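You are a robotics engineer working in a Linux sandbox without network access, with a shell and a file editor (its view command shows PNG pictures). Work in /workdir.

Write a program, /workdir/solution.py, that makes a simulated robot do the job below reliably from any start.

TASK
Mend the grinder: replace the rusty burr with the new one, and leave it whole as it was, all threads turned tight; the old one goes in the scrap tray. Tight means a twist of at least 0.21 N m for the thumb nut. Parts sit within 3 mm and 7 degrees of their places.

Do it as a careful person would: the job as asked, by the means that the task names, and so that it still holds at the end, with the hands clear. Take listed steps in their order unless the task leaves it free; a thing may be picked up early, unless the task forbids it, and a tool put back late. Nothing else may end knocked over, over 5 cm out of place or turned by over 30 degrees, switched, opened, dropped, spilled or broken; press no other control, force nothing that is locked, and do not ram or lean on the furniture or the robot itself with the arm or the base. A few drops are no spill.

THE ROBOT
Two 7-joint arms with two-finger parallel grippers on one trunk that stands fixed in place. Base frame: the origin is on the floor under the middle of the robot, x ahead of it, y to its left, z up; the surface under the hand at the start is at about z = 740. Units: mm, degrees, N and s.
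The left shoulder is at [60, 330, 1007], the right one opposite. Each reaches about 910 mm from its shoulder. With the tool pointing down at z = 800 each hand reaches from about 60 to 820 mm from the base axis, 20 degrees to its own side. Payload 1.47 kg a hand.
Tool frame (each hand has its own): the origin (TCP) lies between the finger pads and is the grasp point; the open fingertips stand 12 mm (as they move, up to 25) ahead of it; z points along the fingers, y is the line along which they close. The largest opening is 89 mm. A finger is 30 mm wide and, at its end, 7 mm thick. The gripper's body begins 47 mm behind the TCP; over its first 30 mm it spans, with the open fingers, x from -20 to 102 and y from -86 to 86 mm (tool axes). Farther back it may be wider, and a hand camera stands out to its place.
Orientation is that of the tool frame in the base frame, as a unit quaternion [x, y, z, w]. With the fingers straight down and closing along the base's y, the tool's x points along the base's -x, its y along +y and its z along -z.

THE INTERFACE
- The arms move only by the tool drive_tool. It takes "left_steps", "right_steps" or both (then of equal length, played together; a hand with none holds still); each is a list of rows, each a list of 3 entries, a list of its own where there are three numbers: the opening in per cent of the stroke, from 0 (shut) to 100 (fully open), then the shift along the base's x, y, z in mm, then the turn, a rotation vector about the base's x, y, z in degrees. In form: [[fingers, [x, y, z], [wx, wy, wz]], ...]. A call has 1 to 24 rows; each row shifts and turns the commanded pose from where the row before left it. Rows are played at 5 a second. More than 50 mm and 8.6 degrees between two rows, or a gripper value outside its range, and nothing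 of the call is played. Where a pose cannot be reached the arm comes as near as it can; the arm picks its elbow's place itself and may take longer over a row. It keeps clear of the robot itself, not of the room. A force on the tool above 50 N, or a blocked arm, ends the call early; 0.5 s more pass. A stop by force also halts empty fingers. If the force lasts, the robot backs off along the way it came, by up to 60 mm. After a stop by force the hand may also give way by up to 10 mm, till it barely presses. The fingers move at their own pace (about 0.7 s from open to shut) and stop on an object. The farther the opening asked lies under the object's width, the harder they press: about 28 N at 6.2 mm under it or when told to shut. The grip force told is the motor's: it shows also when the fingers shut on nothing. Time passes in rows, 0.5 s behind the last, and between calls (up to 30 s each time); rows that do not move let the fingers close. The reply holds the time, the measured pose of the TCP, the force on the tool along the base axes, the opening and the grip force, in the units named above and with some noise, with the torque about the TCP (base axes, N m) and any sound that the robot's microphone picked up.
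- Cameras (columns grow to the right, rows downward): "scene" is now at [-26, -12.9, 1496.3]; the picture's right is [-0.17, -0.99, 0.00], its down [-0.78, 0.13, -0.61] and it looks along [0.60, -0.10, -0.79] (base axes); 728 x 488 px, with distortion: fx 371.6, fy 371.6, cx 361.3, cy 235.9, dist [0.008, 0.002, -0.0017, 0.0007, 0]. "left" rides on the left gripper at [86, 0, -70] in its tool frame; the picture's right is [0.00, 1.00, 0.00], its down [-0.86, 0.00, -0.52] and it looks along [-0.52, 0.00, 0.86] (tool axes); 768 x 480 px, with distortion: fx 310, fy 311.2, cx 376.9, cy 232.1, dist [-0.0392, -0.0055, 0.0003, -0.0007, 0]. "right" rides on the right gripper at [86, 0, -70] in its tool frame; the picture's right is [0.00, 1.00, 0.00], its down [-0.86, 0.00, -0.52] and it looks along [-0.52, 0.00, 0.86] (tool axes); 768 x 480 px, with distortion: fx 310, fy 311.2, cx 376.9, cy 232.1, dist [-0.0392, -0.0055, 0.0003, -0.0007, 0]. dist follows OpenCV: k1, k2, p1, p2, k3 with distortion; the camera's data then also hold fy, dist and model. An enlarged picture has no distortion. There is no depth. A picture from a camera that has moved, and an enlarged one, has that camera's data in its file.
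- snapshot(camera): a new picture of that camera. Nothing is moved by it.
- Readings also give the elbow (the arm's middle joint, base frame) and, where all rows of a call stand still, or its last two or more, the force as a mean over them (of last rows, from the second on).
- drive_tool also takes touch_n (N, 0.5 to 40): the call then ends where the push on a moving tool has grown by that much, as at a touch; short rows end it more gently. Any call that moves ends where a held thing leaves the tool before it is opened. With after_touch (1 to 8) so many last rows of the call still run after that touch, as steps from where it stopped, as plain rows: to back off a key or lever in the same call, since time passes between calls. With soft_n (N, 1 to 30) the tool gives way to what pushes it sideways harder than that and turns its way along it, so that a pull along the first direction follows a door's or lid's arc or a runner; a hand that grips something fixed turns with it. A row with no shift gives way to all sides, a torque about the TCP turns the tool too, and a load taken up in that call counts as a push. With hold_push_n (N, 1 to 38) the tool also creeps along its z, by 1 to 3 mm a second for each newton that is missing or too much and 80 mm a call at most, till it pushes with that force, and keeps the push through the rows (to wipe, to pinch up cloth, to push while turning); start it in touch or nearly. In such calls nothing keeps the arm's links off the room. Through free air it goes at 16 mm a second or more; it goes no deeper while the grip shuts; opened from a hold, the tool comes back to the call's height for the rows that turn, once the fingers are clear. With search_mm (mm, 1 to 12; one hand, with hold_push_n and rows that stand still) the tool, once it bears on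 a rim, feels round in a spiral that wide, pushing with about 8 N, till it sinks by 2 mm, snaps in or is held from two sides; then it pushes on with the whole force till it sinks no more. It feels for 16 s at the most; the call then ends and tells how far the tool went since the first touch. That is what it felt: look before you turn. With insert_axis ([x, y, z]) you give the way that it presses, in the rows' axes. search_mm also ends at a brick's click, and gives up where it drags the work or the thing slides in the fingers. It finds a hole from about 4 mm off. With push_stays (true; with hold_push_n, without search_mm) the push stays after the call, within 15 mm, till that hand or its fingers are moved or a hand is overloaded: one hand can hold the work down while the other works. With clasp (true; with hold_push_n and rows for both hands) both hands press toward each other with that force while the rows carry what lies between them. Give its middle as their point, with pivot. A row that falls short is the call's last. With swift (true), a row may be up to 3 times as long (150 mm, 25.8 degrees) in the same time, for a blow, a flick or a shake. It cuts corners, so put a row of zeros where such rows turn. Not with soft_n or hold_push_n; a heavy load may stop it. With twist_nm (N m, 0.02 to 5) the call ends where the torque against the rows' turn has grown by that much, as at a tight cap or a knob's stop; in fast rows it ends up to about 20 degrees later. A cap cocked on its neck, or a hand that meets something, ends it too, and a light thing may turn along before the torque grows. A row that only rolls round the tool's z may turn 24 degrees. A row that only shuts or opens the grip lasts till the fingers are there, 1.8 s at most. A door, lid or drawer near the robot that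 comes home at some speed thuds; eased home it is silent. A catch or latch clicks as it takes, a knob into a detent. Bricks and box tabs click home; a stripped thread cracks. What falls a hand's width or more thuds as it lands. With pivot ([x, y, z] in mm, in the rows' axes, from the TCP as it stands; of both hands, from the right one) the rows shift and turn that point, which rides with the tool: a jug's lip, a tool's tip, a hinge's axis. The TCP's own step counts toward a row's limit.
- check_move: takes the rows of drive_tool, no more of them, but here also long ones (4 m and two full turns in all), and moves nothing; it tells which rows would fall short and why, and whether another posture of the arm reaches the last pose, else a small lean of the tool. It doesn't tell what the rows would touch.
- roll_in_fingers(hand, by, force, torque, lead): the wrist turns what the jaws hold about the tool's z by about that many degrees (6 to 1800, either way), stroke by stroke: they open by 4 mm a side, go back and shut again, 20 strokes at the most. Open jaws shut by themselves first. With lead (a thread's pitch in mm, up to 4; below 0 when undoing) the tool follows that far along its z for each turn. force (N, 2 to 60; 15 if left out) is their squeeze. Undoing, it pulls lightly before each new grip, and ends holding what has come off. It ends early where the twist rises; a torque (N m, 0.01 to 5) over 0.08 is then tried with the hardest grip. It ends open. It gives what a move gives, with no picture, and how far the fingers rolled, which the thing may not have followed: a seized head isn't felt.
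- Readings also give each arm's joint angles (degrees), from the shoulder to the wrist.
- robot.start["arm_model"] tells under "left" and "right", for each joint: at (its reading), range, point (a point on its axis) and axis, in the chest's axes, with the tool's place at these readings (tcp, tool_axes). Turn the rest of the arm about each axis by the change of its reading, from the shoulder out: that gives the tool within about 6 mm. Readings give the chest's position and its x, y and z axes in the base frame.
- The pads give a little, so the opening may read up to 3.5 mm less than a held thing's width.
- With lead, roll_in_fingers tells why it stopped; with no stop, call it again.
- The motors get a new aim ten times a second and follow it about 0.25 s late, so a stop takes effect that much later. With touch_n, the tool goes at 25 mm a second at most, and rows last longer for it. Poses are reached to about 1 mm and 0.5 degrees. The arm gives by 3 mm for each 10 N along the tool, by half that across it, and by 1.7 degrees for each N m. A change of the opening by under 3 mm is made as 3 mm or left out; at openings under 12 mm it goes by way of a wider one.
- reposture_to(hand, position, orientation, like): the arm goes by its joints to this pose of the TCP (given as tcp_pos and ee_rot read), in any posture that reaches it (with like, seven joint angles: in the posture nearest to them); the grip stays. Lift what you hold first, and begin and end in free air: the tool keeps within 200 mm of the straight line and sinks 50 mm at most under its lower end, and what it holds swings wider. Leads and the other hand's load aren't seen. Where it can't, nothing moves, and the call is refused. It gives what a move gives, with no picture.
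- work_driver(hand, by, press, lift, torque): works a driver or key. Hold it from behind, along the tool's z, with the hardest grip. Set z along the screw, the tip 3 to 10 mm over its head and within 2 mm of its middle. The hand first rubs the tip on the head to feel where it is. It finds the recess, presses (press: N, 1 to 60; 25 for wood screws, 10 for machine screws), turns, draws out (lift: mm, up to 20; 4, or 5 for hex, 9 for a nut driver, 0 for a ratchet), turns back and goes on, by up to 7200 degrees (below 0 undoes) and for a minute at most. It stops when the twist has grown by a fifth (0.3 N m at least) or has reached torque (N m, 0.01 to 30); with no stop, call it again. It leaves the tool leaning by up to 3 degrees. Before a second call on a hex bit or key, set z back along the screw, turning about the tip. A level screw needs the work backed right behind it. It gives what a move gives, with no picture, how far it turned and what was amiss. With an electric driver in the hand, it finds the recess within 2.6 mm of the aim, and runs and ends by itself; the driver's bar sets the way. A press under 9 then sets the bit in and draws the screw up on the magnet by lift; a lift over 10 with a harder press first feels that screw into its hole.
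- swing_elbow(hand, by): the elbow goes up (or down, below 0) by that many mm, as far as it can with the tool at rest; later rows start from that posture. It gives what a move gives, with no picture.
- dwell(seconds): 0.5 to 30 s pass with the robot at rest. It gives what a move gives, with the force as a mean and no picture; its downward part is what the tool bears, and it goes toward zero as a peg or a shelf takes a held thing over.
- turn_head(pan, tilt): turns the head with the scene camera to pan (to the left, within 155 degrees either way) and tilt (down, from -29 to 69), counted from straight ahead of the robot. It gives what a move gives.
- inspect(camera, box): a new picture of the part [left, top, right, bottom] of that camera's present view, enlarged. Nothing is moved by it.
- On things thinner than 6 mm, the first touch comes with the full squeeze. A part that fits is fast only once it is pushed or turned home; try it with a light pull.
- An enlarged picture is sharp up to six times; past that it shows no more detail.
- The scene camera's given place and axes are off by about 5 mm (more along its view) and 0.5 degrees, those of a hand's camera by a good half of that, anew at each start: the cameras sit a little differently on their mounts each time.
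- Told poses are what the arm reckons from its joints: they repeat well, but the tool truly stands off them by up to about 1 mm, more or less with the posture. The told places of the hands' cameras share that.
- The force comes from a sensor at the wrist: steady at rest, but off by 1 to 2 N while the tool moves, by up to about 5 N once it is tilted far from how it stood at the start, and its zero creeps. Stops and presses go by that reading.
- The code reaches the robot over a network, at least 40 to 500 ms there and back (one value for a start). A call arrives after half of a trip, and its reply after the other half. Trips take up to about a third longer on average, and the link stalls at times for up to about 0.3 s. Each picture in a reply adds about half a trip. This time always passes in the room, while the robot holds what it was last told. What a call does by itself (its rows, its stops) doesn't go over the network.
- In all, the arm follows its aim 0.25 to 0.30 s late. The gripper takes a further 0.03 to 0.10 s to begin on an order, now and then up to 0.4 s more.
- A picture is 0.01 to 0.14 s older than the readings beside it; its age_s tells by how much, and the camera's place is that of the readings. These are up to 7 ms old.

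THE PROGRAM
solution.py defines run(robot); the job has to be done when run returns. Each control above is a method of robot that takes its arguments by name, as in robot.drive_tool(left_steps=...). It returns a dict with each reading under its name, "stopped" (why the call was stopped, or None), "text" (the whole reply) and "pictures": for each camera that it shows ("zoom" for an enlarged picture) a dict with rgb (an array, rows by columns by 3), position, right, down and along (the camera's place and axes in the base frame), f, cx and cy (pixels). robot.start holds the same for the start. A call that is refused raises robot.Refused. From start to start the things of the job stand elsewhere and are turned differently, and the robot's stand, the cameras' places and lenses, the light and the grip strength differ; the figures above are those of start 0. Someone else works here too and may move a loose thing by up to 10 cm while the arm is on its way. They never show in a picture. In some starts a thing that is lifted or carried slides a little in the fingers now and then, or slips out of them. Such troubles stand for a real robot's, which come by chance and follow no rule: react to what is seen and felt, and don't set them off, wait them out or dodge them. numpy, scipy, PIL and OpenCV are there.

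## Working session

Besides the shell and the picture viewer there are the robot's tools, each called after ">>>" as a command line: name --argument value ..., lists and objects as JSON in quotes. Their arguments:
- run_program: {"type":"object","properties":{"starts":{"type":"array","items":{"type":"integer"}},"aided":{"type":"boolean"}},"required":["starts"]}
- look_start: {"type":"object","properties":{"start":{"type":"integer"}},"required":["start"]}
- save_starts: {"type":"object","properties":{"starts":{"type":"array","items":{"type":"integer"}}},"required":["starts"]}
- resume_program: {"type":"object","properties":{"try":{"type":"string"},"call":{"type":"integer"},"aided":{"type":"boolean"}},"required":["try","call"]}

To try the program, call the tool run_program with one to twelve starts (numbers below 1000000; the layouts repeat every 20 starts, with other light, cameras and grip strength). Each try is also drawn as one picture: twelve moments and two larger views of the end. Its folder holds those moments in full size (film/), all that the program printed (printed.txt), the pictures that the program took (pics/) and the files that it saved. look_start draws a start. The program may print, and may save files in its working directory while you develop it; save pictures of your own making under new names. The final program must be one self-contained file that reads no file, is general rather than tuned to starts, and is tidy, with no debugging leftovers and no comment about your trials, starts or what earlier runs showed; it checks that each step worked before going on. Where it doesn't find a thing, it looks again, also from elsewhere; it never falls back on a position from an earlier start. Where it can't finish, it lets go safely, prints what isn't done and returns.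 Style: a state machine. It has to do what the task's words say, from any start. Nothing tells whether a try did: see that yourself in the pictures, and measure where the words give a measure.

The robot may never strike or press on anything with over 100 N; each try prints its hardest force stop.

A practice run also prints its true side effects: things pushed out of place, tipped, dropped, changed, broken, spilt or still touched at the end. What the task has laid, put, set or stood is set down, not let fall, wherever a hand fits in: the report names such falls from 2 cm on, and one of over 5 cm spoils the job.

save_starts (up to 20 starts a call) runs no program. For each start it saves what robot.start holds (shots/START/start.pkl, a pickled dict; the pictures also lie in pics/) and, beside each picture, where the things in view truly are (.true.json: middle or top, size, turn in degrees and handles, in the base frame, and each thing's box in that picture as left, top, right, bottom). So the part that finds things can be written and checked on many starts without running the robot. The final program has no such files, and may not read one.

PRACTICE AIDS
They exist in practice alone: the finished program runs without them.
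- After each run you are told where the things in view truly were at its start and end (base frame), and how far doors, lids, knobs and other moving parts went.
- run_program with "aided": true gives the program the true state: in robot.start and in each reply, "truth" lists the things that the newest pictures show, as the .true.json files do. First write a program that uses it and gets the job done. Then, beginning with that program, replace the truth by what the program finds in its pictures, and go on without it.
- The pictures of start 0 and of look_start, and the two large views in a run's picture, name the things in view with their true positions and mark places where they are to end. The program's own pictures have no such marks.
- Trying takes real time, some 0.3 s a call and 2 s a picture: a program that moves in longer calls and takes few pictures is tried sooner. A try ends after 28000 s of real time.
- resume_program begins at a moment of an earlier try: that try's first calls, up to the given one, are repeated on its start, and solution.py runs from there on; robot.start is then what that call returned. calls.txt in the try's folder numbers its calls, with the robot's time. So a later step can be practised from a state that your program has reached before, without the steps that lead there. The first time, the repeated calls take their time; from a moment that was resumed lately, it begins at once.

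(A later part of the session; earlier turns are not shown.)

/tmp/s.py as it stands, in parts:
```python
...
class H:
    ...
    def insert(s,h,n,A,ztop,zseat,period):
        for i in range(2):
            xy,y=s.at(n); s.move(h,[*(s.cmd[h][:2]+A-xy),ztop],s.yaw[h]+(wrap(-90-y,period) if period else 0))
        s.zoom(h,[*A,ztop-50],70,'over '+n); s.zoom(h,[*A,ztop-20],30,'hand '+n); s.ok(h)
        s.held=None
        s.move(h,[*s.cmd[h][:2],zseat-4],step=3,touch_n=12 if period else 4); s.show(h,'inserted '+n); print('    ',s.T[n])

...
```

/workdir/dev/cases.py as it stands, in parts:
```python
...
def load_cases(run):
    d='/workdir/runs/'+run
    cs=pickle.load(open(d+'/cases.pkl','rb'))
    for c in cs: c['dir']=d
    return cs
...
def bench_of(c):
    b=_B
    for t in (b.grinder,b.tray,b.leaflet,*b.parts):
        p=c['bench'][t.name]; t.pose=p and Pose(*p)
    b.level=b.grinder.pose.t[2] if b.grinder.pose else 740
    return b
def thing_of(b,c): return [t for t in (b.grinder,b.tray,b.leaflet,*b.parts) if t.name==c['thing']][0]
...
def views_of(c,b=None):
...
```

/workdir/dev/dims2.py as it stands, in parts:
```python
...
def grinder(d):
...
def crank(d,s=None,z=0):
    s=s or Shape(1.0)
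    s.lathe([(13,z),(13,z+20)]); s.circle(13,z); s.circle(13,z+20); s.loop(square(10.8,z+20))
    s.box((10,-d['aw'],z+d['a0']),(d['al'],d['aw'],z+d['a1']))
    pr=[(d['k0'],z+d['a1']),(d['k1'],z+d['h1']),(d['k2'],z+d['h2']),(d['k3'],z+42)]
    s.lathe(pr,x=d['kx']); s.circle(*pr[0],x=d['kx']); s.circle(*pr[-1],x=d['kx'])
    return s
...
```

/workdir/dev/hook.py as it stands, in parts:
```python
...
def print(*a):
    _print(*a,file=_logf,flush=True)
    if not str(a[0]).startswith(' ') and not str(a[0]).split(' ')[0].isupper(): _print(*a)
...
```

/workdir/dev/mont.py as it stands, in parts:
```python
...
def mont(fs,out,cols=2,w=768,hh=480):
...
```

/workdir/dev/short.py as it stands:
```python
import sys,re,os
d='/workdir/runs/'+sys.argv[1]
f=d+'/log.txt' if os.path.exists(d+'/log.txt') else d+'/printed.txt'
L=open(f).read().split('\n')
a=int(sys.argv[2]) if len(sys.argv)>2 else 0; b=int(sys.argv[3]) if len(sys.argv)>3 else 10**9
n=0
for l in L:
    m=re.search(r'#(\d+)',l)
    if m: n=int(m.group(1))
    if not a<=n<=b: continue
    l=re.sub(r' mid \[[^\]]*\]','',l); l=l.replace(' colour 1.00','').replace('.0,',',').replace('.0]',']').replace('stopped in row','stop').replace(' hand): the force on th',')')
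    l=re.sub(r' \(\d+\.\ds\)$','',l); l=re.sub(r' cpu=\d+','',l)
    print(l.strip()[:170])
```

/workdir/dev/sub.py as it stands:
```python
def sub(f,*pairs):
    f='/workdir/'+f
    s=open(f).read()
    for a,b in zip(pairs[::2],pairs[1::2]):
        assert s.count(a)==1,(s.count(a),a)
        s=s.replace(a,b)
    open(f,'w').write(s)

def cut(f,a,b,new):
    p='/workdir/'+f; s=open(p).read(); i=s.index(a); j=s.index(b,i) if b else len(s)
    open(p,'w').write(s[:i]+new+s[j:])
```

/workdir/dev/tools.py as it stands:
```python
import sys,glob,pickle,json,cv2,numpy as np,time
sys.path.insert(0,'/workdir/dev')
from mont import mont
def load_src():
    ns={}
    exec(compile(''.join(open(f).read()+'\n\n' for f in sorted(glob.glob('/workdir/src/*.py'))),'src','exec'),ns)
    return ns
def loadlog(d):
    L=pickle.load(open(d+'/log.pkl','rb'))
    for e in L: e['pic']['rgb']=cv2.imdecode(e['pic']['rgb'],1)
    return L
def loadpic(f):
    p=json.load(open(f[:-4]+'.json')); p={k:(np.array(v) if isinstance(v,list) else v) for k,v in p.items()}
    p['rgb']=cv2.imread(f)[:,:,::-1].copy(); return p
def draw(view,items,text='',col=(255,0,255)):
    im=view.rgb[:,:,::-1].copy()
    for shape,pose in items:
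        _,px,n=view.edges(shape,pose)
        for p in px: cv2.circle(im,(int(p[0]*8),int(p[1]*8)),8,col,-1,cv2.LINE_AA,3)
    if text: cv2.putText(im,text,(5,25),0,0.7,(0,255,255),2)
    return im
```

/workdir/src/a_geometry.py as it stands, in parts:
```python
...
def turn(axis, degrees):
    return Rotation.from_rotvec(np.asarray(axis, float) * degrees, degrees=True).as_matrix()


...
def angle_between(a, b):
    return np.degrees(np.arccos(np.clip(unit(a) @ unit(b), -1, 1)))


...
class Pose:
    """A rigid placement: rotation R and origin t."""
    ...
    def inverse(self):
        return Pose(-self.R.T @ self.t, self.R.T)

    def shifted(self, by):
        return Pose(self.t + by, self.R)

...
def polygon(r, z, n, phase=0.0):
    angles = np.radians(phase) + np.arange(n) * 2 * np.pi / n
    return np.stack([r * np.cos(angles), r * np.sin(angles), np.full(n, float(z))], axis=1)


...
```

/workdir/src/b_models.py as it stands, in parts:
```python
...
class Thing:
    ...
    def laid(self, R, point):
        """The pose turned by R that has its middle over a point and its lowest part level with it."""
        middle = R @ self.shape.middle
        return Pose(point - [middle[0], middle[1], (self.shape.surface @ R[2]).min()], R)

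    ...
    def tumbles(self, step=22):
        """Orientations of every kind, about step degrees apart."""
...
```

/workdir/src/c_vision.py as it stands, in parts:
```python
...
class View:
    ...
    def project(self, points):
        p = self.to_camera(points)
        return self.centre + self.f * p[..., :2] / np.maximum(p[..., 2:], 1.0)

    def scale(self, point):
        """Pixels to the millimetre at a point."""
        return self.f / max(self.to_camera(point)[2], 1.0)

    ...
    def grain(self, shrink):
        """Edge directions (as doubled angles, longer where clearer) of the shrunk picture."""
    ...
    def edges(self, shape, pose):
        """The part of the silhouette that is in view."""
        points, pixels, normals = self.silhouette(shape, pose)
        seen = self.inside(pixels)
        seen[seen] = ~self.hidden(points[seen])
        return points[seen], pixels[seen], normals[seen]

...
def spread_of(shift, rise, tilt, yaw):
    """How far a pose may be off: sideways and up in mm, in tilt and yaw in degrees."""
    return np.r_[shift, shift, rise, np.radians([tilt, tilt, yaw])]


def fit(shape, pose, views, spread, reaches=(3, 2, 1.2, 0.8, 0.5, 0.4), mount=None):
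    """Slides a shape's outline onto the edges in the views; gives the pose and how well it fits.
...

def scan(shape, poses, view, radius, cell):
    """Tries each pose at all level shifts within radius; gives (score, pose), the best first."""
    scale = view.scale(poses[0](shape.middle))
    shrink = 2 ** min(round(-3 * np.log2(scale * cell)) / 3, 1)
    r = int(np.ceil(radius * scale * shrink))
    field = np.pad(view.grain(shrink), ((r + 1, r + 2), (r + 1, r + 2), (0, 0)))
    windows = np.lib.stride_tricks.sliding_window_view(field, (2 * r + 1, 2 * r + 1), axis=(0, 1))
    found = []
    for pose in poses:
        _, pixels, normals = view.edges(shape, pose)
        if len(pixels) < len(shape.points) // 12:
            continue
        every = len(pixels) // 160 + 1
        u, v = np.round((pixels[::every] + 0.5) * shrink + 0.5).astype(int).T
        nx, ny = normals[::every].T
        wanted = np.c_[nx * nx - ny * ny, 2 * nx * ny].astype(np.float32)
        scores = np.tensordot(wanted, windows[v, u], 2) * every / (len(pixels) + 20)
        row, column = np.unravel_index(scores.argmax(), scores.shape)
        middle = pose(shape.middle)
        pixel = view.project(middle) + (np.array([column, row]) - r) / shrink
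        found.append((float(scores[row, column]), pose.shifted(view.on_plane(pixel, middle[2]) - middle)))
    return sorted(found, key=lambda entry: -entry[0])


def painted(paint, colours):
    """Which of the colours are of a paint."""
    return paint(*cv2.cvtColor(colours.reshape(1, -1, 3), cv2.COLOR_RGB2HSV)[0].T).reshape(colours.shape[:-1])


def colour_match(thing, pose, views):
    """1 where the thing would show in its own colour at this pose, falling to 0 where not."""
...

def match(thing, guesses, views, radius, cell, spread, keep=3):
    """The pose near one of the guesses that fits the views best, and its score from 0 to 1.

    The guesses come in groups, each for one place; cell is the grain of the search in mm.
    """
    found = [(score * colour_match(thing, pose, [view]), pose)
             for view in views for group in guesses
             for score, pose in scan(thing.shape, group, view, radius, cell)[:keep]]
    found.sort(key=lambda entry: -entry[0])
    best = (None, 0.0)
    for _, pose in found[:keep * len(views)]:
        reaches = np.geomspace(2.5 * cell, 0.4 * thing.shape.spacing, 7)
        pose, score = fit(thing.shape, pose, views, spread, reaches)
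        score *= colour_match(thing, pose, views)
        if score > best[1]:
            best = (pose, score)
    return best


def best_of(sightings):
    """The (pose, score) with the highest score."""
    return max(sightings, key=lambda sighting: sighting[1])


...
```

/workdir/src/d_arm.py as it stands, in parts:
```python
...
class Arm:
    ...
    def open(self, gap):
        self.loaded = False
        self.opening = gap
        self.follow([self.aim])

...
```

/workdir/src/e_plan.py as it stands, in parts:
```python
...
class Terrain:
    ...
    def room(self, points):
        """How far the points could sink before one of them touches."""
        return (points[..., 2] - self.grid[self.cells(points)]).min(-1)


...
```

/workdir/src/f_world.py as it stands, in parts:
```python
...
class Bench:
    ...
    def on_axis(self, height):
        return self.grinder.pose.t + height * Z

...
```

View /tmp/a.png

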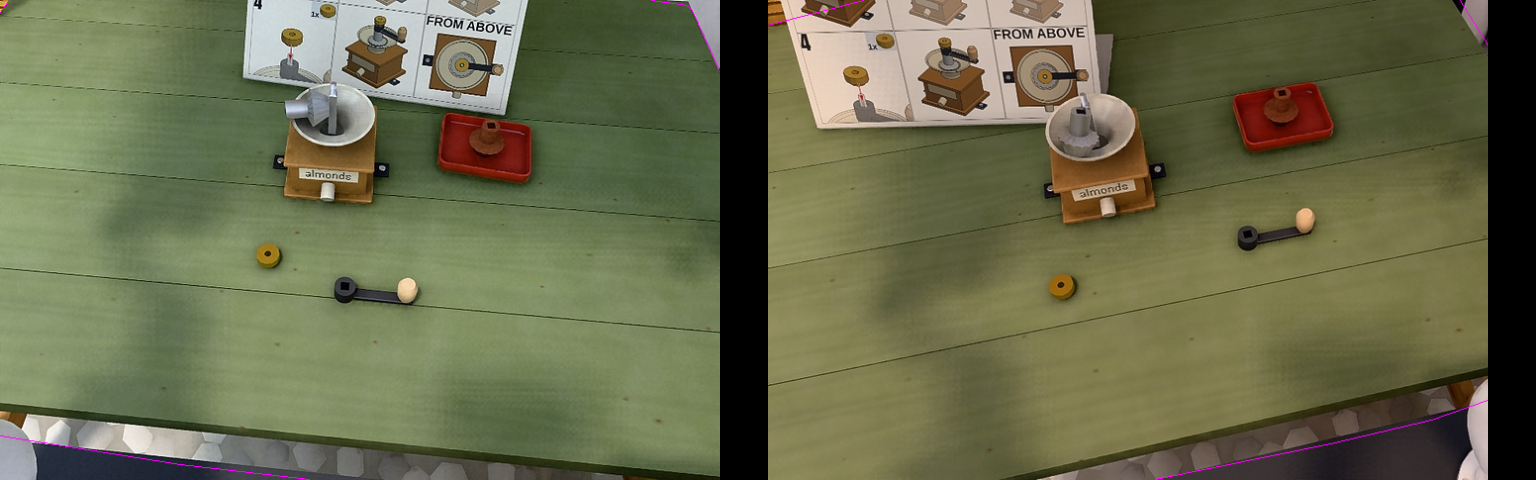

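```bash
cd /workdir && for s in 0 1 2 3 4 5 6 8 9 10 11; do echo "== $s"; python dev/short.py 026_start$s | grep -E "DROP|search_hopper|tumbled|^Trouble|Giving|slipped|examine.* 0\.[5-9]" | grep -v "examine new burr 0.[89]" | cut -c1-140; done
```

```text
== 0
The rusty burr slipped out of the fingers.
m036 #144 search_hopper rusty burr 0.59 [568.5 40.0 820.5 yaw -89.5 tilt 0.1] TRUE [570, 40, 848] yaw -90.0 tilt 0
DROP rusty burr off [-33.  10.   0.]
The rusty burr slipped out of the fingers.
m044 #171 search_hopper rusty burr 0.14 [569.6 41.8 819.2 yaw -70.4 tilt 0.7] colour 0.80 TRUE [542, 45, 875] yaw -83.0 tilt 29
m045 #171 tumbled rusty burr 0.25 [530.9 45.5 853.1 yaw 1.4 tilt 22.9] TRUE [542, 45, 875] yaw -83.0 tilt 29
m046 #171 tumbled rusty burr 0.68 [527.6 47.7 850.7 yaw 11.5 tilt 28.6] TRUE [542, 45, 875] yaw -83.0 tilt 29
== 1
The thumb nut slipped out of the fingers.
m022 #107 examine thumb nut 0.90 [454.0 77.4 740.8 yaw 0.7 tilt 0.4] TRUE [454, 77, 747] yaw -179.0 tilt 0
DROP crank off [-5. -1.  0.]
The crank slipped out of the fingers.
m032 #131 search_hopper crank 0.07 [571.6 39.0 907.8 yaw -67.7 tilt 0.7] colour 0.81 TRUE [440, 25, 753] yaw -87.0 tilt 87
m033 #131 tumbled crank 0.12 [611.2 2.3 866.5 yaw 40.1 tilt 89.7] colour 0.86 TRUE [440, 25, 753] yaw -87.0 tilt 87
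m034 #131 tumbled crank 0.14 [604.3 17.7 936.0 yaw -36.0 tilt 115.7] TRUE [440, 25, 753] yaw -87.0 tilt 87
m040 #138 examine crank 0.61 [416.9 61.9 753.3 yaw -86.6 tilt 88.5] TRUE [440, 25, 753] yaw -87.0 tilt 87
The rusty burr slipped out of the fingers.
m048 #167 search_hopper rusty burr 0.59 [570.2 38.3 820.7 yaw -89.4 tilt 0.1] TRUE [570, 40, 848] yaw -90.0 tilt 0
The rusty burr slipped out of the fingers.
m056 #192 search_hopper rusty burr 0.59 [570.1 38.6 820.9 yaw -0.6 tilt 0.1] TRUE [570, 40, 848] yaw -90.0 tilt 0
The rusty burr slipped out of the fingers.
m064 #216 search_hopper rusty burr 0.57 [570.7 38.4 820.8 yaw -89.9 tilt 0.1] TRUE [570, 40, 848] yaw -90.0 tilt 0
The crank slipped out of the fingers.
m091 #319 examine crank 0.27 [363.0 -53.2 753.7 yaw -91.1 tilt 90] colour 0.87 TRUE [387, -69, 761] yaw -58.0 tilt 0
m092 #322 examine crank 0.76 [366.8 -39.5 740.6 yaw -58.0 tilt 1.4] TRUE [387, -69, 761] yaw -58.0 tilt 0
m094 #322 examine crank 0.21 [420.8 -104.2 753.7 yaw 118.0 tilt 90] colour 0.96 TRUE [387, -69, 761] yaw -58.0 tilt 0
== 2
DROP new burr off [-18.  15.   0.]
The new burr slipped out of the fingers.
m040 #169 search_hopper new burr 0.15 [573.0 38.7 819.9 yaw -11.6 tilt 1.5] TRUE [546, 53, 875] yaw -92.0 tilt 24
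m041 #169 tumbled new burr 0.16 [559.9 6.3 878.9 yaw -54.9 tilt 93.3] TRUE [546, 53, 875] yaw -92.0 tilt 24
m042 #169 tumbled new burr 0.17 [565.2 8.8 885.1 yaw -84.6 tilt 90.7] TRUE [546, 53, 875] yaw -92.0 tilt 24
m043 #177 examine new burr 0.21 [175.0 22.3 740.3 yaw 0.6 tilt 0.2] TRUE [546, 53, 875] yaw -92.0 tilt 24
m050 #220 search_hopper new burr 0.14 [571.9 38.7 874.6 yaw -6.4 tilt 0.4] TRUE [546, 53, 875] yaw -92.0 tilt 24
m051 #220 tumbled new burr 0.16 [560.6 7.1 877.3 yaw -64.0 tilt 91.7] TRUE [546, 53, 875] yaw -92.0 tilt 24
m052 #220 tumbled new burr 0.18 [573.5 16.4 867.1 yaw -137.5 tilt 90.6] TRUE [546, 53, 875] yaw -92.0 tilt 24
Trouble: the right arm was held up: stop 7 (right hand): the arm was blocked (upper arm on something outside); the commanded pose is now the
m060 #244 search_hopper new burr 0.13 [571.3 38.9 820.6 yaw -89.6 tilt 0.3] TRUE [546, 53, 875] yaw -92.0 tilt 24
m061 #244 tumbled new burr 0.17 [557.4 41.4 906.5 yaw -59.4 tilt 157.5] TRUE [546, 53, 875] yaw -92.0 tilt 24
m062 #244 tumbled new burr 0.63 [539.0 59.4 849.4 yaw -68.8 tilt 24.1] TRUE [546, 53, 875] yaw -92.0 tilt 24
== 3
DROP rusty burr off [  5. -30.   0.]
The rusty burr slipped out of the fingers.
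m036 #151 search_hopper rusty burr 0.15 [568.1 42.1 819.9 yaw -64.3 tilt 0.8] TRUE [567, 7, 872] yaw -86.0 tilt 39
m037 #151 tumbled rusty burr 0.18 [559.3 -6.0 897.0 yaw -118.6 tilt 137.1] TRUE [567, 7, 872] yaw -86.0 tilt 39
m038 #151 tumbled rusty burr 0.22 [563.5 28.6 850.9 yaw -85.8 tilt 42.9] TRUE [567, 7, 872] yaw -86.0 tilt 39
m041 #155 examine rusty burr 0.06 [620.9 -154.6 772.9 yaw -65.2 tilt 112.1] colour 0.62 TRUE [567, 7, 872] yaw -86.0 tilt 39
m050 #205 search_hopper rusty burr 0.14 [571.0 42.6 820.1 yaw -83.5 tilt 0.3] colour 0.86 TRUE [571, 10, 877] yaw -100.0 tilt 1
m051 #205 tumbled rusty burr 0.19 [590.2 11.3 897.9 yaw -3.3 tilt 135.3] TRUE [571, 10, 877] yaw -100.0 tilt 1
m052 #205 tumbled rusty burr 0.71 [570.1 11.2 849.7 yaw -10.6 tilt 0.7] TRUE [571, 10, 877] yaw -100.0 tilt 1
DROP rusty burr off [ 1. 34.  0.]
The rusty burr slipped out of the fingers.
m058 #233 search_hopper rusty burr 0.17 [570.9 41.3 820.1 yaw -4.2 tilt 0.5] TRUE [568, 66, 873] yaw -56.0 tilt 22
m059 #233 tumbled rusty burr 0.25 [564.1 73.5 852.1 yaw -56.7 tilt 18.8] TRUE [568, 66, 873] yaw -56.0 tilt 22
m060 #233 tumbled rusty burr 0.45 [567.7 61.5 888.1 yaw -118.5 tilt 158.1] TRUE [568, 66, 873] yaw -56.0 tilt 22
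m065 #253 search_hopper rusty burr 0.17 [570.5 40.5 819.9 yaw -24.3 tilt 0.4] TRUE [568, 66, 873] yaw -56.0 tilt 22
m066 #253 tumbled rusty burr 0.48 [565.8 77.1 847.9 yaw -56.3 tilt 21] TRUE [568, 66, 873] yaw -56.0 tilt 22
== 4
DROP crank off [-13.   5.   0.]
The crank slipped out of the fingers.
m030 #125 search_hopper crank 0.10 [569.8 38.8 908.4 yaw -93.1 tilt 0.4] TRUE [458, -316, 753] yaw 143.0 tilt 87
m031 #125 tumbled crank 0.24 [639.7 55.0 907.7 yaw -91.6 tilt 106.1] TRUE [458, -316, 753] yaw 143.0 tilt 87
m032 #125 tumbled crank 0.23 [639.7 3.1 857.9 yaw 88.7 tilt 86.5] TRUE [458, -316, 753] yaw 143.0 tilt 87
m037 #137 examine crank 0.60 [476.8 -355.7 753.5 yaw 142.6 tilt 88.2] TRUE [458, -316, 753] yaw 143.0 tilt 87
== 5
m015 #29 examine new burr 0.18 [672.3 187.6 772.4 yaw 5.3 tilt 112.1] colour 0.87 TRUE [622, 189, 768] yaw -166.0 tilt 0
The rusty burr slipped out of the fingers.
m036 #146 search_hopper rusty burr 0.61 [572.3 39.1 820.2 yaw -0.5 tilt 0.2] TRUE [570, 40, 848] yaw -90.0 tilt 0
The rusty burr slipped out of the fingers.
m044 #170 search_hopper rusty burr 0.61 [572.1 39.7 820.1 yaw -1.4 tilt 0.1] TRUE [570, 40, 848] yaw -91.0 tilt 0
DROP rusty burr off [-11.  11.   0.]
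The rusty burr slipped out of the fingers.
m052 #197 search_hopper rusty burr 0.15 [572.2 38.5 819.4 yaw -5.3 tilt 0.3] colour 0.96 TRUE [551, 69, 868] yaw -150.0 tilt 90
m053 #197 tumbled rusty burr 0.15 [602.8 75.3 875.0 yaw -160.2 tilt 86.2] TRUE [551, 69, 868] yaw -150.0 tilt 90
m054 #197 tumbled rusty burr 0.15 [562.7 74.2 911.5 yaw 124.6 tilt 161.2] TRUE [551, 69, 868] yaw -150.0 tilt 90
m062 #248 search_hopper rusty burr 0.16 [572.2 38.5 819.8 yaw -5.0 tilt 0.1] colour 0.95 TRUE [551, 69, 868] yaw -150.0 tilt 90
m063 #248 tumbled rusty burr 0.17 [570.3 72.4 882.5 yaw 86.4 tilt 107.5] TRUE [551, 69, 868] yaw -150.0 tilt 90
m064 #248 tumbled rusty burr 0.18 [568.8 20.8 877.8 yaw -95.2 tilt 93.4] TRUE [551, 69, 868] yaw -150.0 tilt 90
m088 #315 search_hopper rusty burr 0.17 [572.0 38.8 819.3 yaw -5.0 tilt 0.4] colour 0.97 TRUE [551, 69, 868] yaw -150.0 tilt 90
m089 #315 tumbled rusty burr 0.17 [534.6 23.5 887.7 yaw -131.0 tilt 114.4] TRUE [551, 69, 868] yaw -150.0 tilt 90
m090 #315 tumbled rusty burr 0.16 [565.1 20.7 859.8 yaw 178.9 tilt 90] TRUE [551, 69, 868] yaw -150.0 tilt 90
m093 #318 examine rusty burr 0.09 [488.2 -250.6 776.5 yaw -77.0 tilt 112.3] colour 0.50 TRUE [551, 69, 868] yaw -150.0 tilt 90
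Giving up: the rusty burr was not found.
== 6
DROP rusty burr off [-18.  16.   0.]
The rusty burr slipped out of the fingers.
m037 #151 search_hopper rusty burr 0.15 [568.2 39.8 820.5 yaw -44.9 tilt 0.7] colour 0.84 TRUE [542, 66, 874] yaw -115.0 tilt 68
m038 #151 tumbled rusty burr 0.19 [551.1 40.8 864.8 yaw 110.6 tilt 66.8] TRUE [542, 66, 874] yaw -115.0 tilt 68
m039 #151 tumbled rusty burr 0.76 [560.6 47.7 864.6 yaw 122.1 tilt 68.5] TRUE [542, 66, 874] yaw -115.0 tilt 68
== 8
DROP crank off [-14. -23.   0.]
The crank slipped out of the fingers.
m030 #131 search_hopper crank 0.09 [569.7 -10.5 877.4 yaw -104.0 tilt 0.7] colour 0.63 TRUE [494, -189, 757] yaw 87.0 tilt 87
m031 #131 tumbled crank 0.21 [639.4 -64.6 871.3 yaw 81.3 tilt 109.1] TRUE [494, -189, 757] yaw 87.0 tilt 87
m032 #131 tumbled crank 0.26 [645.9 3.4 888.9 yaw -92.3 tilt 110.2] TRUE [494, -189, 757] yaw 87.0 tilt 87
m034 #135 examine crank 0.07 [697.5 128.6 753.7 yaw 103.3 tilt 90] colour 0.71 TRUE [494, -189, 757] yaw 87.0 tilt 87
m035 #135 examine crank 0.06 [715.9 131.6 753.7 yaw 85.2 tilt 90] colour 0.83 TRUE [494, -189, 757] yaw 87.0 tilt 87
m036 #140 examine crank 0.42 [626.9 -59.9 740.7 yaw 90.0 tilt 0.6] TRUE [494, -189, 757] yaw 87.0 tilt 87
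m041 #147 examine crank 0.18 [195.6 -298.6 753.8 yaw 81.7 tilt 89.8] colour 0.82 TRUE [494, -189, 757] yaw 87.0 tilt 87
m045 #162 examine crank 0.11 [182.5 -336.5 740.6 yaw 100.7 tilt 0.1] colour 0.60 TRUE [494, -189, 757] yaw 87.0 tilt 87
m048 #167 examine crank 0.10 [179.6 -162.9 740.7 yaw -73.1 tilt 0.1] colour 0.55 TRUE [494, -189, 757] yaw 87.0 tilt 87
m049 #167 examine crank 0.14 [196.9 -265.9 753.6 yaw 91.0 tilt 89.7] colour 0.60 TRUE [494, -189, 757] yaw 87.0 tilt 87
m051 #173 examine crank 0.08 [177.0 27.0 740.7 yaw -70.2 tilt 0.3] colour 0.65 TRUE [494, -189, 757] yaw 87.0 tilt 87
m052 #173 examine crank 0.20 [192.8 -72.3 753.7 yaw 90.0 tilt 89.9] colour 0.68 TRUE [494, -189, 757] yaw 87.0 tilt 87
m058 #179 examine crank 0.23 [161.7 6.4 753.9 yaw 89.6 tilt 90.6] colour 0.93 TRUE [494, -189, 757] yaw 87.0 tilt 87
m060 #196 examine crank 0.10 [189.4 -37.4 740.7 yaw 77.0 tilt 0.1] colour 0.57 TRUE [494, -189, 757] yaw 87.0 tilt 87
m062 #196 examine crank 0.17 [170.2 -65.1 753.7 yaw -94.3 tilt 90] colour 0.87 TRUE [494, -189, 757] yaw 87.0 tilt 87
m069 #219 search_hopper crank 0.08 [568.8 -9.0 876.8 yaw -101.6 tilt 0.8] colour 0.67 TRUE [494, -189, 757] yaw 87.0 tilt 87
m070 #219 tumbled crank 0.22 [639.7 -61.3 871.5 yaw 81.0 tilt 110.8] TRUE [494, -189, 757] yaw 87.0 tilt 87
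m071 #219 tumbled crank 0.24 [645.7 -55.9 859.3 yaw 88.5 tilt 110.8] TRUE [494, -189, 757] yaw 87.0 tilt 87
m072 #224 examine crank 0.24 [480.1 -226.1 744.8 yaw 87.6 tilt 0.4] colour 0.82 TRUE [494, -189, 757] yaw 87.0 tilt 87
m073 #224 examine crank 0.79 [473.1 -227.4 757.9 yaw 87.6 tilt 88.2] TRUE [494, -189, 757] yaw 87.0 tilt 87
m082 #249 examine rusty burr 0.51 [494.8 -194.2 752.8 yaw -2.8 tilt 61.8] TRUE [519, -192, 770] yaw -90.0 tilt 60
m085 #252 examine rusty burr 0.13 [505.0 -230.3 740.7 yaw 82.8 tilt 0.2] colour 0.94 TRUE [519, -192, 770] yaw -90.0 tilt 60
m086 #252 examine rusty burr 0.53 [491.9 -192.2 752.4 yaw -0.9 tilt 60.8] TRUE [519, -192, 770] yaw -90.0 tilt 60
== 9
DROP new burr off [-34.  19.   0.]
The new burr slipped out of the fingers.
m040 #169 search_hopper new burr 0.14 [570.2 -62.3 820.0 yaw -30.5 tilt 0.5] TRUE [544, -46, 875] yaw -81.0 tilt 15
m041 #169 tumbled new burr 0.81 [537.2 -42.6 848.5 yaw 10.7 tilt 15.3] TRUE [544, -46, 875] yaw -81.0 tilt 15
m051 #201 examine crank 0.19 [187.4 61.9 753.1 yaw -76.4 tilt 89.9] colour 0.94 TRUE [310, 42, 761] yaw -146.0 tilt 0
m052 #201 examine crank 0.12 [202.0 -15.9 753.1 yaw 93.4 tilt 89.9] colour 0.70 TRUE [310, 42, 761] yaw -146.0 tilt 0
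m053 #204 examine crank 0.79 [340.0 62.9 740.2 yaw -145.9 tilt 1.1] TRUE [310, 42, 761] yaw -146.0 tilt 0
The crank slipped out of the fingers.
m062 #228 examine crank 0.62 [400.4 39.4 740.0 yaw -140.7 tilt 0.7] TRUE [372, 16, 761] yaw -141.0 tilt 0
== 10
DROP crank off [-11.   4.   0.]
The crank slipped out of the fingers.
m030 #128 search_hopper crank 0.12 [567.6 -57.7 909.1 yaw -78.3 tilt 0.1] TRUE [618, -249, 753] yaw 80.0 tilt 87
m031 #128 tumbled crank 0.22 [638.4 -45.5 870.4 yaw -90.1 tilt 91.1] TRUE [618, -249, 753] yaw 80.0 tilt 87
m032 #128 tumbled crank 0.27 [626.2 -118.6 871.3 yaw 90.0 tilt 176.2] TRUE [618, -249, 753] yaw 80.0 tilt 87
m037 #139 examine crank 0.20 [648.5 -285.1 753.2 yaw 79.9 tilt 89.9] colour 0.89 TRUE [618, -249, 753] yaw 80.0 tilt 87
m038 #139 examine crank 0.62 [630.9 -288.5 752.8 yaw 80.2 tilt 88.7] TRUE [618, -249, 753] yaw 80.0 tilt 87
== 11
m014 #28 examine new burr 0.09 [552.3 20.6 752.5 yaw 112.0 tilt 61.9] colour 0.65 TRUE [528, 78, 768] yaw -138.0 tilt 0
DROP crank off [-2. 19.  0.]
The crank slipped out of the fingers.
m030 #121 search_hopper crank 0.09 [568.7 -59.3 909.0 yaw -92.8 tilt 0.6] colour 0.97 TRUE [459, -179, 753] yaw 71.0 tilt 87
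m031 #121 tumbled crank 0.18 [639.8 -93.2 870.1 yaw 93.1 tilt 92.4] TRUE [459, -179, 753] yaw 71.0 tilt 87
m032 #121 tumbled crank 0.26 [641.2 -94.5 864.7 yaw 91.0 tilt 94.2] TRUE [459, -179, 753] yaw 71.0 tilt 87
m034 #125 examine crank 0.19 [526.5 -107.5 753.4 yaw -89.9 tilt 90.2] colour 0.60 TRUE [459, -179, 753] yaw 71.0 tilt 87
m035 #125 examine crank 0.65 [466.0 -220.9 753.2 yaw 70.9 tilt 88.8] TRUE [459, -179, 753] yaw 71.0 tilt 87
```

```bash
cd /workdir && python - <<'E'
import sys; sys.path.insert(0,'dev')
from sub import *
cut('src/c_vision.py','def scan(','def painted(','''def scan(shape, poses, views, shifts, cell):
    """Tries each pose at each of the shifts, in all views together; gives (score, pose), the best first."""
    middle = np.mean([pose(shape.middle) for pose in poses], axis=0)
    sums, counts = np.zeros((len(poses), len(shifts))), np.zeros(len(poses))
    for view in views:
        shrink = 2 ** min(round(-3 * np.log2(view.scale(middle) * cell)) / 3, 1)
        moves = np.round((view.project(middle + shifts) - view.project(middle)) * shrink).astype(int).clip(-60, 60)
        r = np.abs(moves).max()
        field = np.pad(view.grain(shrink), ((r + 1, r + 2), (r + 1, r + 2), (0, 0)))
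        windows = np.lib.stride_tricks.sliding_window_view(field, (2 * r + 1, 2 * r + 1), axis=(0, 1))
        for k, pose in enumerate(poses):
            _, pixels, normals = view.edges(shape, pose)
            every = len(pixels) // 160 + 1
            u, v = np.round((pixels[::every] + 0.5) * shrink + 0.5).astype(int).T
            nx, ny = normals[::every].T
            wanted = np.c_[nx * nx - ny * ny, 2 * nx * ny].astype(np.float32)
            sums[k] += every * np.tensordot(wanted, windows[v, u], 2)[r + moves[:, 1], r + moves[:, 0]]
            counts[k] += len(pixels)
    scores = sums.max(1) / (counts + 20 * len(views))
    return [(scores[k], poses[k].shifted(shifts[sums[k].argmax()]))
            for k in np.argsort(-scores) if counts[k] > len(shape.points) / 12]


''')
cut('src/c_vision.py','def match(','def best_of(','''def shortlist(thing, guesses, views, reach, cell, keep):
    """The few poses, within reach (sideways and up) of the guesses, that suit the views best.

    The guesses come in groups, each for one place; cell is the grain of the search in mm.
    """
    level, rise = (np.arange(-int(way / step), int(way / step) + 1) * step for way, step in zip(reach, (0.7 * cell, cell)))
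    shifts = np.stack(np.meshgrid(level, level, rise), axis=-1).reshape(-1, 3)
    found = [(score * colour_match(thing, pose, views), pose)
             for group in guesses for score, pose in scan(thing.shape, group, views, shifts, cell)[:keep]]
    return [pose for _, pose in sorted(found, key=lambda entry: -entry[0])[:keep]]


def match(thing, guesses, views, reach, cell, spread, keep=3):
    """The pose near one of the guesses that fits the views best, and its score from 0 to 1."""
    best = (None, 0.0)
    for pose in shortlist(thing, guesses, views, reach, cell, keep):
        pose, score = fit(thing.shape, pose, views, spread, np.geomspace(2.5 * cell, 0.4 * thing.shape.spacing, 7))
        best = best_of([best, (pose, score * colour_match(thing, pose, views))])
    return best


def match_tumbled(thing, guesses, views):
    """Like match, for guesses that may be far off in every way: it narrows them down by stages."""
    poses = shortlist(thing, guesses, views, (16, 10), 2, 16)
    for step, cell, keep in ((10, 1.5, 6), (5, 1.2, 4)):
        tips = [turn(X, a) @ turn(Y, b) for a, b in product((0, -step, step), repeat=2)]
        rolls = [turn(Z, roll) for roll in (0, -0.75 * step, 0.75 * step)]
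        about = Pose(thing.shape.middle)
        guesses = [[pose @ about @ Pose(R=tip @ roll) @ about.inverse() for tip, roll in product(tips, rolls)] for pose in poses]
        poses = [best for group in guesses for best in shortlist(thing, [group], views, (3 * cell, 3 * cell), cell, 1)]
        poses = shortlist(thing, [[pose] for pose in poses], views, (1, 1), cell, keep)
    return match(thing, [[pose] for pose in poses], views, (1, 1), 1, spread_of(3, 3, 6, 6), keep)


''')
E
cat > /tmp/t10.py <<'E'
import sys; sys.path.insert(0,'/workdir/dev')
from cases import *
CASES=[('026_start0',[45]),('026_start2',[41,51]),('026_start3',[37,51,59]),('026_start5',[53,63]),('026_start6',[38]),('026_start7',[41,47,64,70]),('026_start9',[41]),('023_start10',[97,102]),('022_start1',[54])]
N={'new burr':'burr','crank':'grinder crank'}
half=int(sys.argv[1]) if len(sys.argv)>1 else None
for i,(run,ks) in enumerate(CASES):
  if half is not None and i%2!=half: continue
  cs=load_cases(run)
  for k in ks:
    c=[c for c in cs if c['k']==k and c['who']!='strays'][0]
    b=bench_of(c); part=thing_of(b,c); part.pose=None; vs=views_of(c,b); t=time.time()
    places=b.on_axis(HOPPER_TOP+15)+polygon(30,0,8) if k!=54 else np.array([488,72,741.])+polygon(15,0,3)
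    terrain=b.terrain(2)
    guesses = [[part.laid(R, place) for R in part.tumbles()] for place in places]
    guesses = [[pose.shifted(-terrain.room(pose(part.shape.sparse)) * Z) for pose in group] for group in guesses]
    p,s=match_tumbled(part,guesses,vs)
    T=c['truth'][N.get(part.name,part.name)]
    print(run,k,part.name,'%.2f'%s,(p(part.shape.middle)-T['centre']).round(),round(p.tilt),T['tilt'],'%.0fs'%(time.time()-t),flush=True)
E
export OMP_NUM_THREADS=1 OPENBLAS_NUM_THREADS=1; (python /tmp/t10.py 0 > /tmp/o0 2>&1 & python /tmp/t10.py 1 > /tmp/o1 2>&1; wait); cat /tmp/o0 /tmp/o1
```

```text
026_start0 45 rusty burr 0.68 [-1.  0.  0.] 29 29 14s
026_start3 37 rusty burr 0.23 [-1.  3.  3.] 139 39 14s
026_start3 51 rusty burr 0.42 [ -1.   2. -12.] 178 1 16s
026_start3 59 rusty burr 0.66 [-1.  1.  0.] 22 22 16s
026_start6 38 rusty burr 0.15 [ 27.  -1. -18.] 81 68 20s
026_start9 41 new burr 0.70 [-1. -1.  0.] 15 15 19s
022_start1 54 thumb nut 0.70 [-1. -0.  3.] 25 24 10s
026_start2 41 new burr 0.64 [ 1. -2. -0.] 24 24 14s
026_start2 51 new burr 0.63 [ 1. -2. -0.] 24 24 15s
026_start5 53 rusty burr 0.15 [ 7. -9.  4.] 57 90 18s
026_start5 63 rusty burr 0.16 [ 14. -22.  -1.] 108 90 20s
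026_start7 41 new burr 0.16 [ 29. -42.  -6.] 105 89 18s
026_start7 47 new burr 0.15 [ 30. -33.  -7.] 114 89 17s
026_start7 64 new burr 0.18 [ 23. -42. -10.] 106 38 15s
026_start7 70 new burr 0.21 [-1. -0.  2.] 139 38 14s
023_start10 97 thumb nut 0.27 [-0.  1. -3.] 52 119 13s
023_start10 102 thumb nut 0.27 [-1.  1. -4.] 52 119 14s
```

```bash
cd /workdir && cat > /tmp/t11.py <<'E'
import sys; sys.path.insert(0,'/workdir/dev')
from cases import *
CASES=[('026_start0',[45]),('026_start2',[41,51]),('026_start3',[37,51,59]),('026_start5',[53,63]),('026_start6',[38]),('026_start7',[41,47,64,70]),('026_start9',[41]),('023_start10',[97,102]),('022_start1',[54])]
N={'new burr':'burr','crank':'grinder crank'}
out=[];ims=[]
for i,(run,ks) in enumerate(CASES):
  cs=load_cases(run)
  for k in ks:
    c=[c for c in cs if c['k']==k and c['who']!='strays'][0]
    b=bench_of(c); part=thing_of(b,c); part.pose=None; vs=views_of(c,b); t=time.time()
    T=c['truth'][N.get(part.name,part.name)]; mid=np.array(T['centre'])
    Rs=[turn(Z,y)@turn(Y,T['tilt'])@turn(Z,r) for y in range(0,360,8) for r in (0,7.5,15)]
    p,s=match(part,[[Pose(mid-R@part.shape.middle,R) for R in Rs]],vs,(3,3),1.2,spread_of(2,2,4,4),5)
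    print(run,k,part.name,'%.2f'%s,(p(part.shape.middle)-T['centre']).round(),round(p.tilt),T['tilt'],'rel',(p(part.shape.middle)-b.grinder.pose.t).round(),'room %.1f'%b.terrain(0).room(p(part.shape.sparse)),flush=True)
    c['true']=(p.t,p.R); c['name']='%s %d'%(run,k); out.append(c)
    if (run,k) in (('026_start3',37),('026_start5',53),('026_start7',41),('026_start7',64)):
        for v in vs:
            u=v.project(b.on_axis(130)).astype(int); ims.append(cv2.resize(v.rgb[max(u[1]-200,0):u[1]+200,u[0]-200:u[0]+200,::-1],(380,380)))
pickle.dump(out,open('/workdir/dev/tumbles.pkl','wb'))
mont(ims,'/tmp/a.png',3,380,380)
E
python /tmp/t11.py
```

```text
026_start0 45 rusty burr 0.67 [-1.  0.  0.] 29 29 rel [-28.   5. 135.] room -17.3
026_start2 41 new burr 0.64 [ 1. -2. -0.] 24 24 rel [-24.  13. 135.] room -15.2
026_start2 51 new burr 0.63 [ 1. -2. -0.] 24 24 rel [-24.  13. 135.] room -33.9
026_start3 37 rusty burr 0.64 [-0.  1.  0.] 39 39 rel [ -3. -33. 132.] room -36.3
026_start3 51 rusty burr 0.71 [-1.  2.  1.] 1 1 rel [  1. -30. 137.] room -22.3
026_start3 59 rusty burr 0.65 [-1.  1.  0.] 22 22 rel [ -2.  26. 133.] room -35.5
026_start5 53 rusty burr 0.66 [ 2. -0. -0.] 90 90 rel [-19.  29. 128.] room -16.4
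026_start5 63 rusty burr 0.66 [ 2. -0. -0.] 90 90 rel [-19.  29. 128.] room -16.3
026_start6 38 rusty burr 0.76 [-1. -1.  1.] 68 68 rel [-27.  26. 134.] room -17.6
026_start7 41 new burr 0.60 [1. 1. 0.] 90 89 rel [ -5.  34. 128.] room -37.6
026_start7 47 new burr 0.59 [1. 1. 0.] 90 89 rel [ -5.  34. 128.] room -37.6
026_start7 64 new burr 0.75 [1. 1. 1.] 38 38 rel [  1.  33. 132.] room -35.3
026_start7 70 new burr 0.75 [0. 1. 1.] 38 38 rel [  1.  33. 132.] room -35.3
026_start9 41 new burr 0.70 [-1. -1.  0.] 15 15 rel [-26.  14. 135.] room -30.0
023_start10 97 thumb nut 0.54 [-2.  0.  0.] 120 119 rel [-24.  -8. 117.] room -35.0
023_start10 102 thumb nut 0.55 [-2.  0.  0.] 120 119 rel [-24.  -8. 117.] room -36.2
022_start1 54 thumb nut 0.70 [-1. -0.  3.] 24 24 rel [-75.  32.  13.] room -60.8
```

View /tmp/a.png

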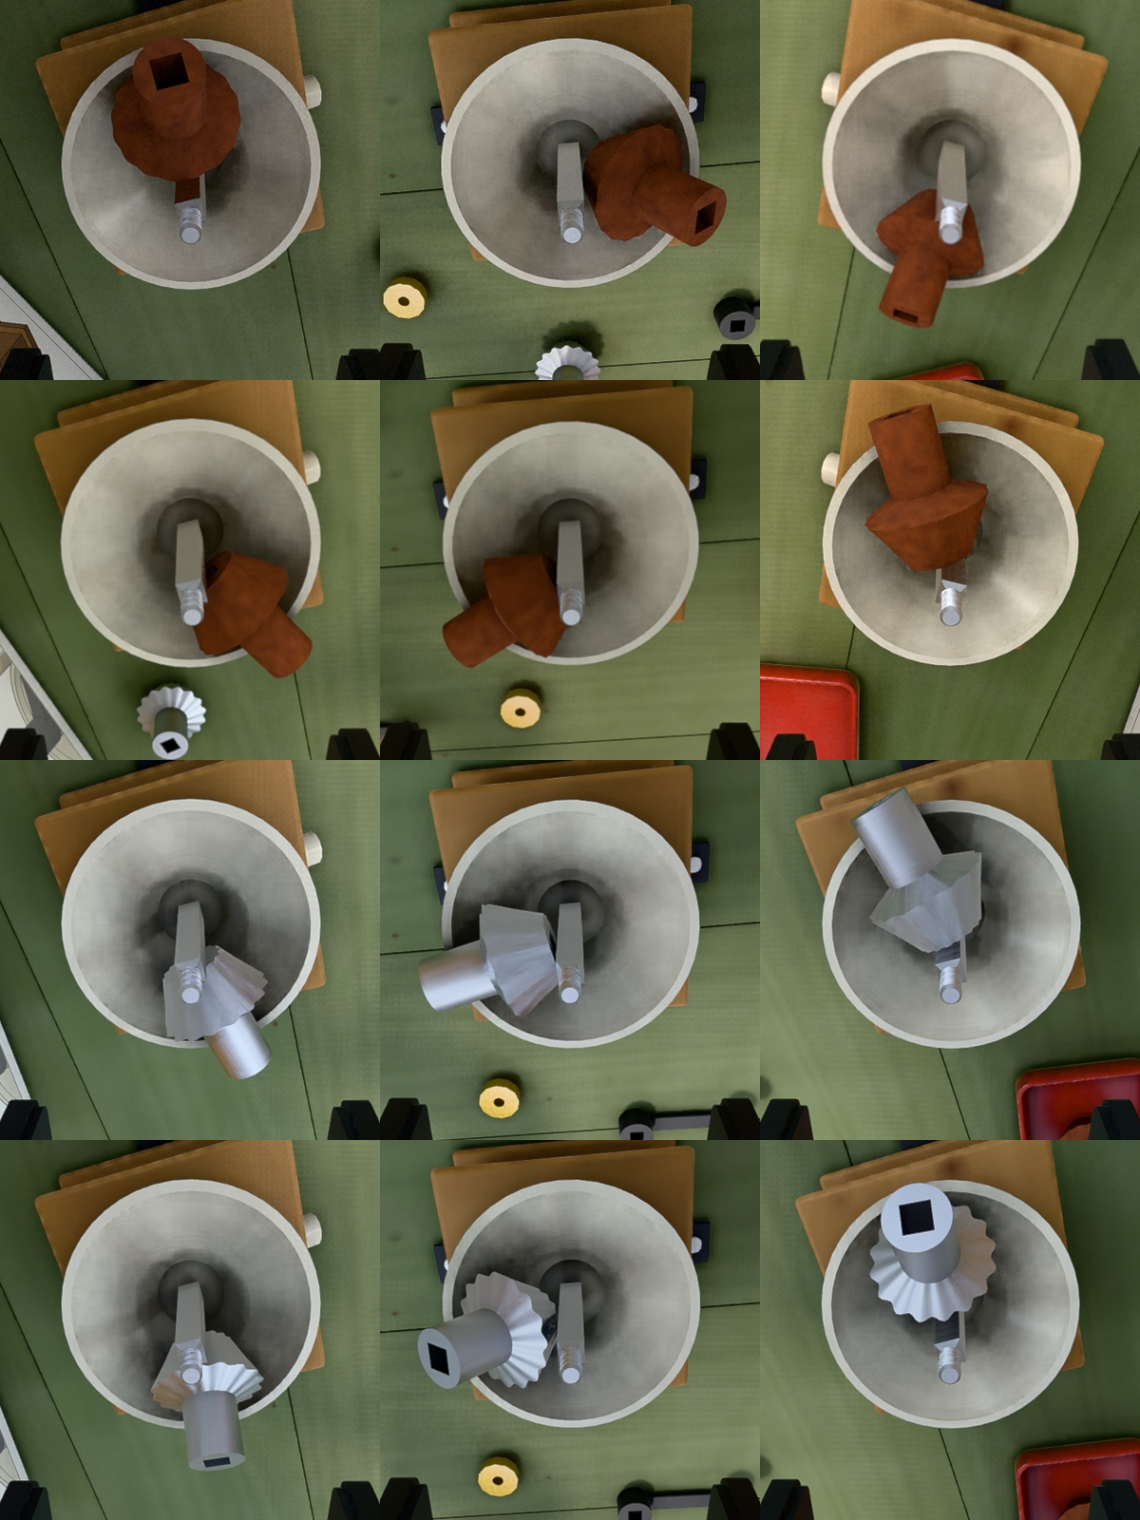

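```bash
cd /workdir && cat > /tmp/t10.py <<'E'
import sys; sys.path.insert(0,'/workdir/dev')
from cases import *
half=int(sys.argv[1])
for i,c in enumerate(pickle.load(open('/workdir/dev/tumbles.pkl','rb'))):
    if i%2!=half: continue
    b=bench_of(c); part=thing_of(b,c); part.pose=None; vs=views_of(c,b); t=time.time(); true=Pose(*c['true'])
    places=b.on_axis(106)+polygon(30,0,8) if c['k']!=54 else np.array([488,72,745.])+polygon(15,0,3)
    guesses = [[part.laid(R, place) for R in part.tumbles()] for place in places]
    L=shortlist(part,guesses,vs,(16,10),2,16)
    near=[k for k,p in enumerate(L) if np.linalg.norm(p(part.shape.middle)-true(part.shape.middle))<7 and angle_between(p.axis,true.axis)<22]
    t=time.time()
    p,s=match_tumbled(part,guesses,vs)
    print(c['name'],part.name,'%.2f'%s,(p(part.shape.middle)-true(part.shape.middle)).round(),round(angle_between(p.axis,true.axis)),near,'%.0fs'%(time.time()-t),flush=True)
E
export OMP_NUM_THREADS=1 OPENBLAS_NUM_THREADS=1; (python /tmp/t10.py 0 > /tmp/o0 2>&1 & python /tmp/t10.py 1 > /tmp/o1 2>&1; wait); cat /tmp/o0 /tmp/o1
```

```text
026_start0 45 rusty burr 0.68 [0. 0. 0.] 0 [0, 12] 19s
026_start2 51 new burr 0.73 [-0.  0. -0.] 0 [0, 1, 9] 13s
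026_start3 51 rusty burr 0.71 [-0.  0.  0.] 0 [0] 15s
026_start5 53 rusty burr 0.66 [ 0.  0. -0.] 0 [0, 7, 10, 15] 16s
026_start6 38 rusty burr 0.75 [-0.  0.  0.] 0 [0, 1, 3] 18s
026_start7 47 new burr 0.59 [0. 0. 0.] 0 [0, 6] 16s
026_start7 70 new burr 0.75 [ 0. -0. -0.] 0 [0] 17s
023_start10 97 thumb nut 0.29 [ 5.  1. -3.] 148 [] 13s
022_start1 54 thumb nut 0.71 [0. 0. 0.] 3 [0, 1, 6, 12] 7s
026_start2 41 new burr 0.65 [0. 0. 0.] 0 [2, 3] 15s
026_start3 37 rusty burr 0.64 [0. 0. 0.] 0 [0, 1, 2, 3] 14s
026_start3 59 rusty burr 0.66 [-0.  0.  0.] 0 [5, 6, 7] 14s
026_start5 63 rusty burr 0.67 [-0.  0.  0.] 0 [0, 3, 7] 23s
026_start7 41 new burr 0.60 [-0. -0. -0.] 0 [3, 8] 18s
026_start7 64 new burr 0.74 [0. 0. 0.] 0 [0] 16s
026_start9 41 new burr 0.81 [-0. -0.  0.] 0 [0, 1, 3, 14] 18s
023_start10 102 thumb nut 0.30 [ 4.  0. -8.] 142 [] 13s
```

```bash
cd /workdir && cat > /tmp/t12.py <<'E'
import sys; sys.path.insert(0,'/workdir/dev')
from cases import *
for i,c in enumerate(pickle.load(open('/workdir/dev/tumbles.pkl','rb'))):
    if c['k']!=97: continue
    b=bench_of(c); part=thing_of(b,c); part.pose=None; vs=views_of(c,b); t=time.time(); true=Pose(*c['true'])
    print(part.shape.radius,b.new.shape.radius,b.crank.shape.radius)
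    for cell,step,n,reach in ((2,22,8,16),(1.3,22,8,16),(1.3,22,12,10),(1.3,15,12,10),(1,15,12,10)):
        t=time.time()
        places=b.on_axis(106)+polygon(27,0,n)
        guesses = [[part.laid(R, place) for R in part.tumbles(step)] for place in places]
        L=shortlist(part,guesses,vs,(reach,10),cell,60)
        near=[k for k,p in enumerate(L) if np.linalg.norm(p(part.shape.middle)-true(part.shape.middle))<7 and angle_between(p.axis,true.axis)<22]
        print(cell,step,n,near,'%.0fs'%(time.time()-t),[( (p(part.shape.middle)-true(part.shape.middle)).round().tolist(),round(angle_between(p.axis,true.axis))) for p in L[:3]])
        print('   true',scan(part.shape,[true],vs,np.zeros((1,3)),cell)[0][0].round(2),'top',[scan(part.shape,[p],vs,np.zeros((1,3)),cell)[0][0].round(2) for p in L[:3]])
E
python /tmp/t12.py
```

```text
16.68112706024386 30.745568786412132 54.55384954336403
2 22 8 [] 12s [([1.0, -2.0, -3.0], 77), ([1.0, -2.0, -8.0], 120), ([-3.0, -4.0, -9.0], 75)]
   true 0.22 top [np.float64(0.37), np.float64(0.37), np.float64(0.39)]
1.3 22 8 [] 12s [([-2.0, -4.0, -8.0], 75), ([3.0, -2.0, -10.0], 140), ([2.0, 0.0, -4.0], 77)]
   true 0.34 top [np.float64(0.33), np.float64(0.41), np.float64(0.41)]
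1.3 22 12 [] 20s [([2.0, 1.0, -4.0], 77), ([2.0, -1.0, -4.0], 77), ([2.0, -1.0, 1.0], 135)]
   true 0.34 top [np.float64(0.41), np.float64(0.38), np.float64(0.31)]
1.3 15 12 [] 27s [([2.0, 1.0, -4.0], 77), ([2.0, -1.0, -4.0], 77), ([1.0, -1.0, -3.0], 116)]
   true 0.34 top [np.float64(0.41), np.float64(0.38), np.float64(0.29)]
1 15 12 [7] 35s [([3.0, 1.0, -4.0], 77), ([2.0, -2.0, -11.0], 133), ([3.0, 2.0, -4.0], 147)]
   true 0.41 top [np.float64(0.41), np.float64(0.38), np.float64(0.39)]
```

```bash
cd /workdir && cat > /tmp/t13.py <<'E'
import sys; sys.path.insert(0,'/workdir/dev')
from cases import *
c=[c for c in pickle.load(open('/workdir/dev/tumbles.pkl','rb')) if c['k']==97][0]
b=bench_of(c); part=thing_of(b,c); part.pose=None; vs=views_of(c,b); true=Pose(*c['true'])
places=b.on_axis(106)+polygon(27,0,12)[5:9]
L=shortlist(part,[[part.laid(R, place) for R in part.tumbles()] for place in places],vs,(10,10),1.3,5)
ims=[]
for v in (vs[0],vs[2]):
    u=v.project(true(part.shape.middle)).astype(int); cr=lambda im:cv2.resize(im[u[1]-65:u[1]+65,u[0]-65:u[0]+65],(380,380))
    sh=2 ** min(round(-3 * np.log2(v.scale(true.t) * 1.3)) / 3, 1)
    g=v.grain(sh); hsv=np.dstack([np.degrees(np.arctan2(g[...,1],g[...,0]))%360,np.ones(g.shape[:2]),np.hypot(g[...,0],g[...,1])]).astype(np.float32)
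    G=cv2.resize((cv2.cvtColor(hsv,cv2.COLOR_HSV2BGR)*255).astype(np.uint8),v.rgb.shape[1::-1],interpolation=0)
    ims+=[cr(v.rgb[:,:,::-1]),cr(G),cr(draw(v,[(part.shape,L[0])])),cr(draw(v,[(part.shape,L[1])]))]
mont(ims,'/tmp/a.png',4,380,380)
E
python /tmp/t13.py
```

```text
(no output)
```

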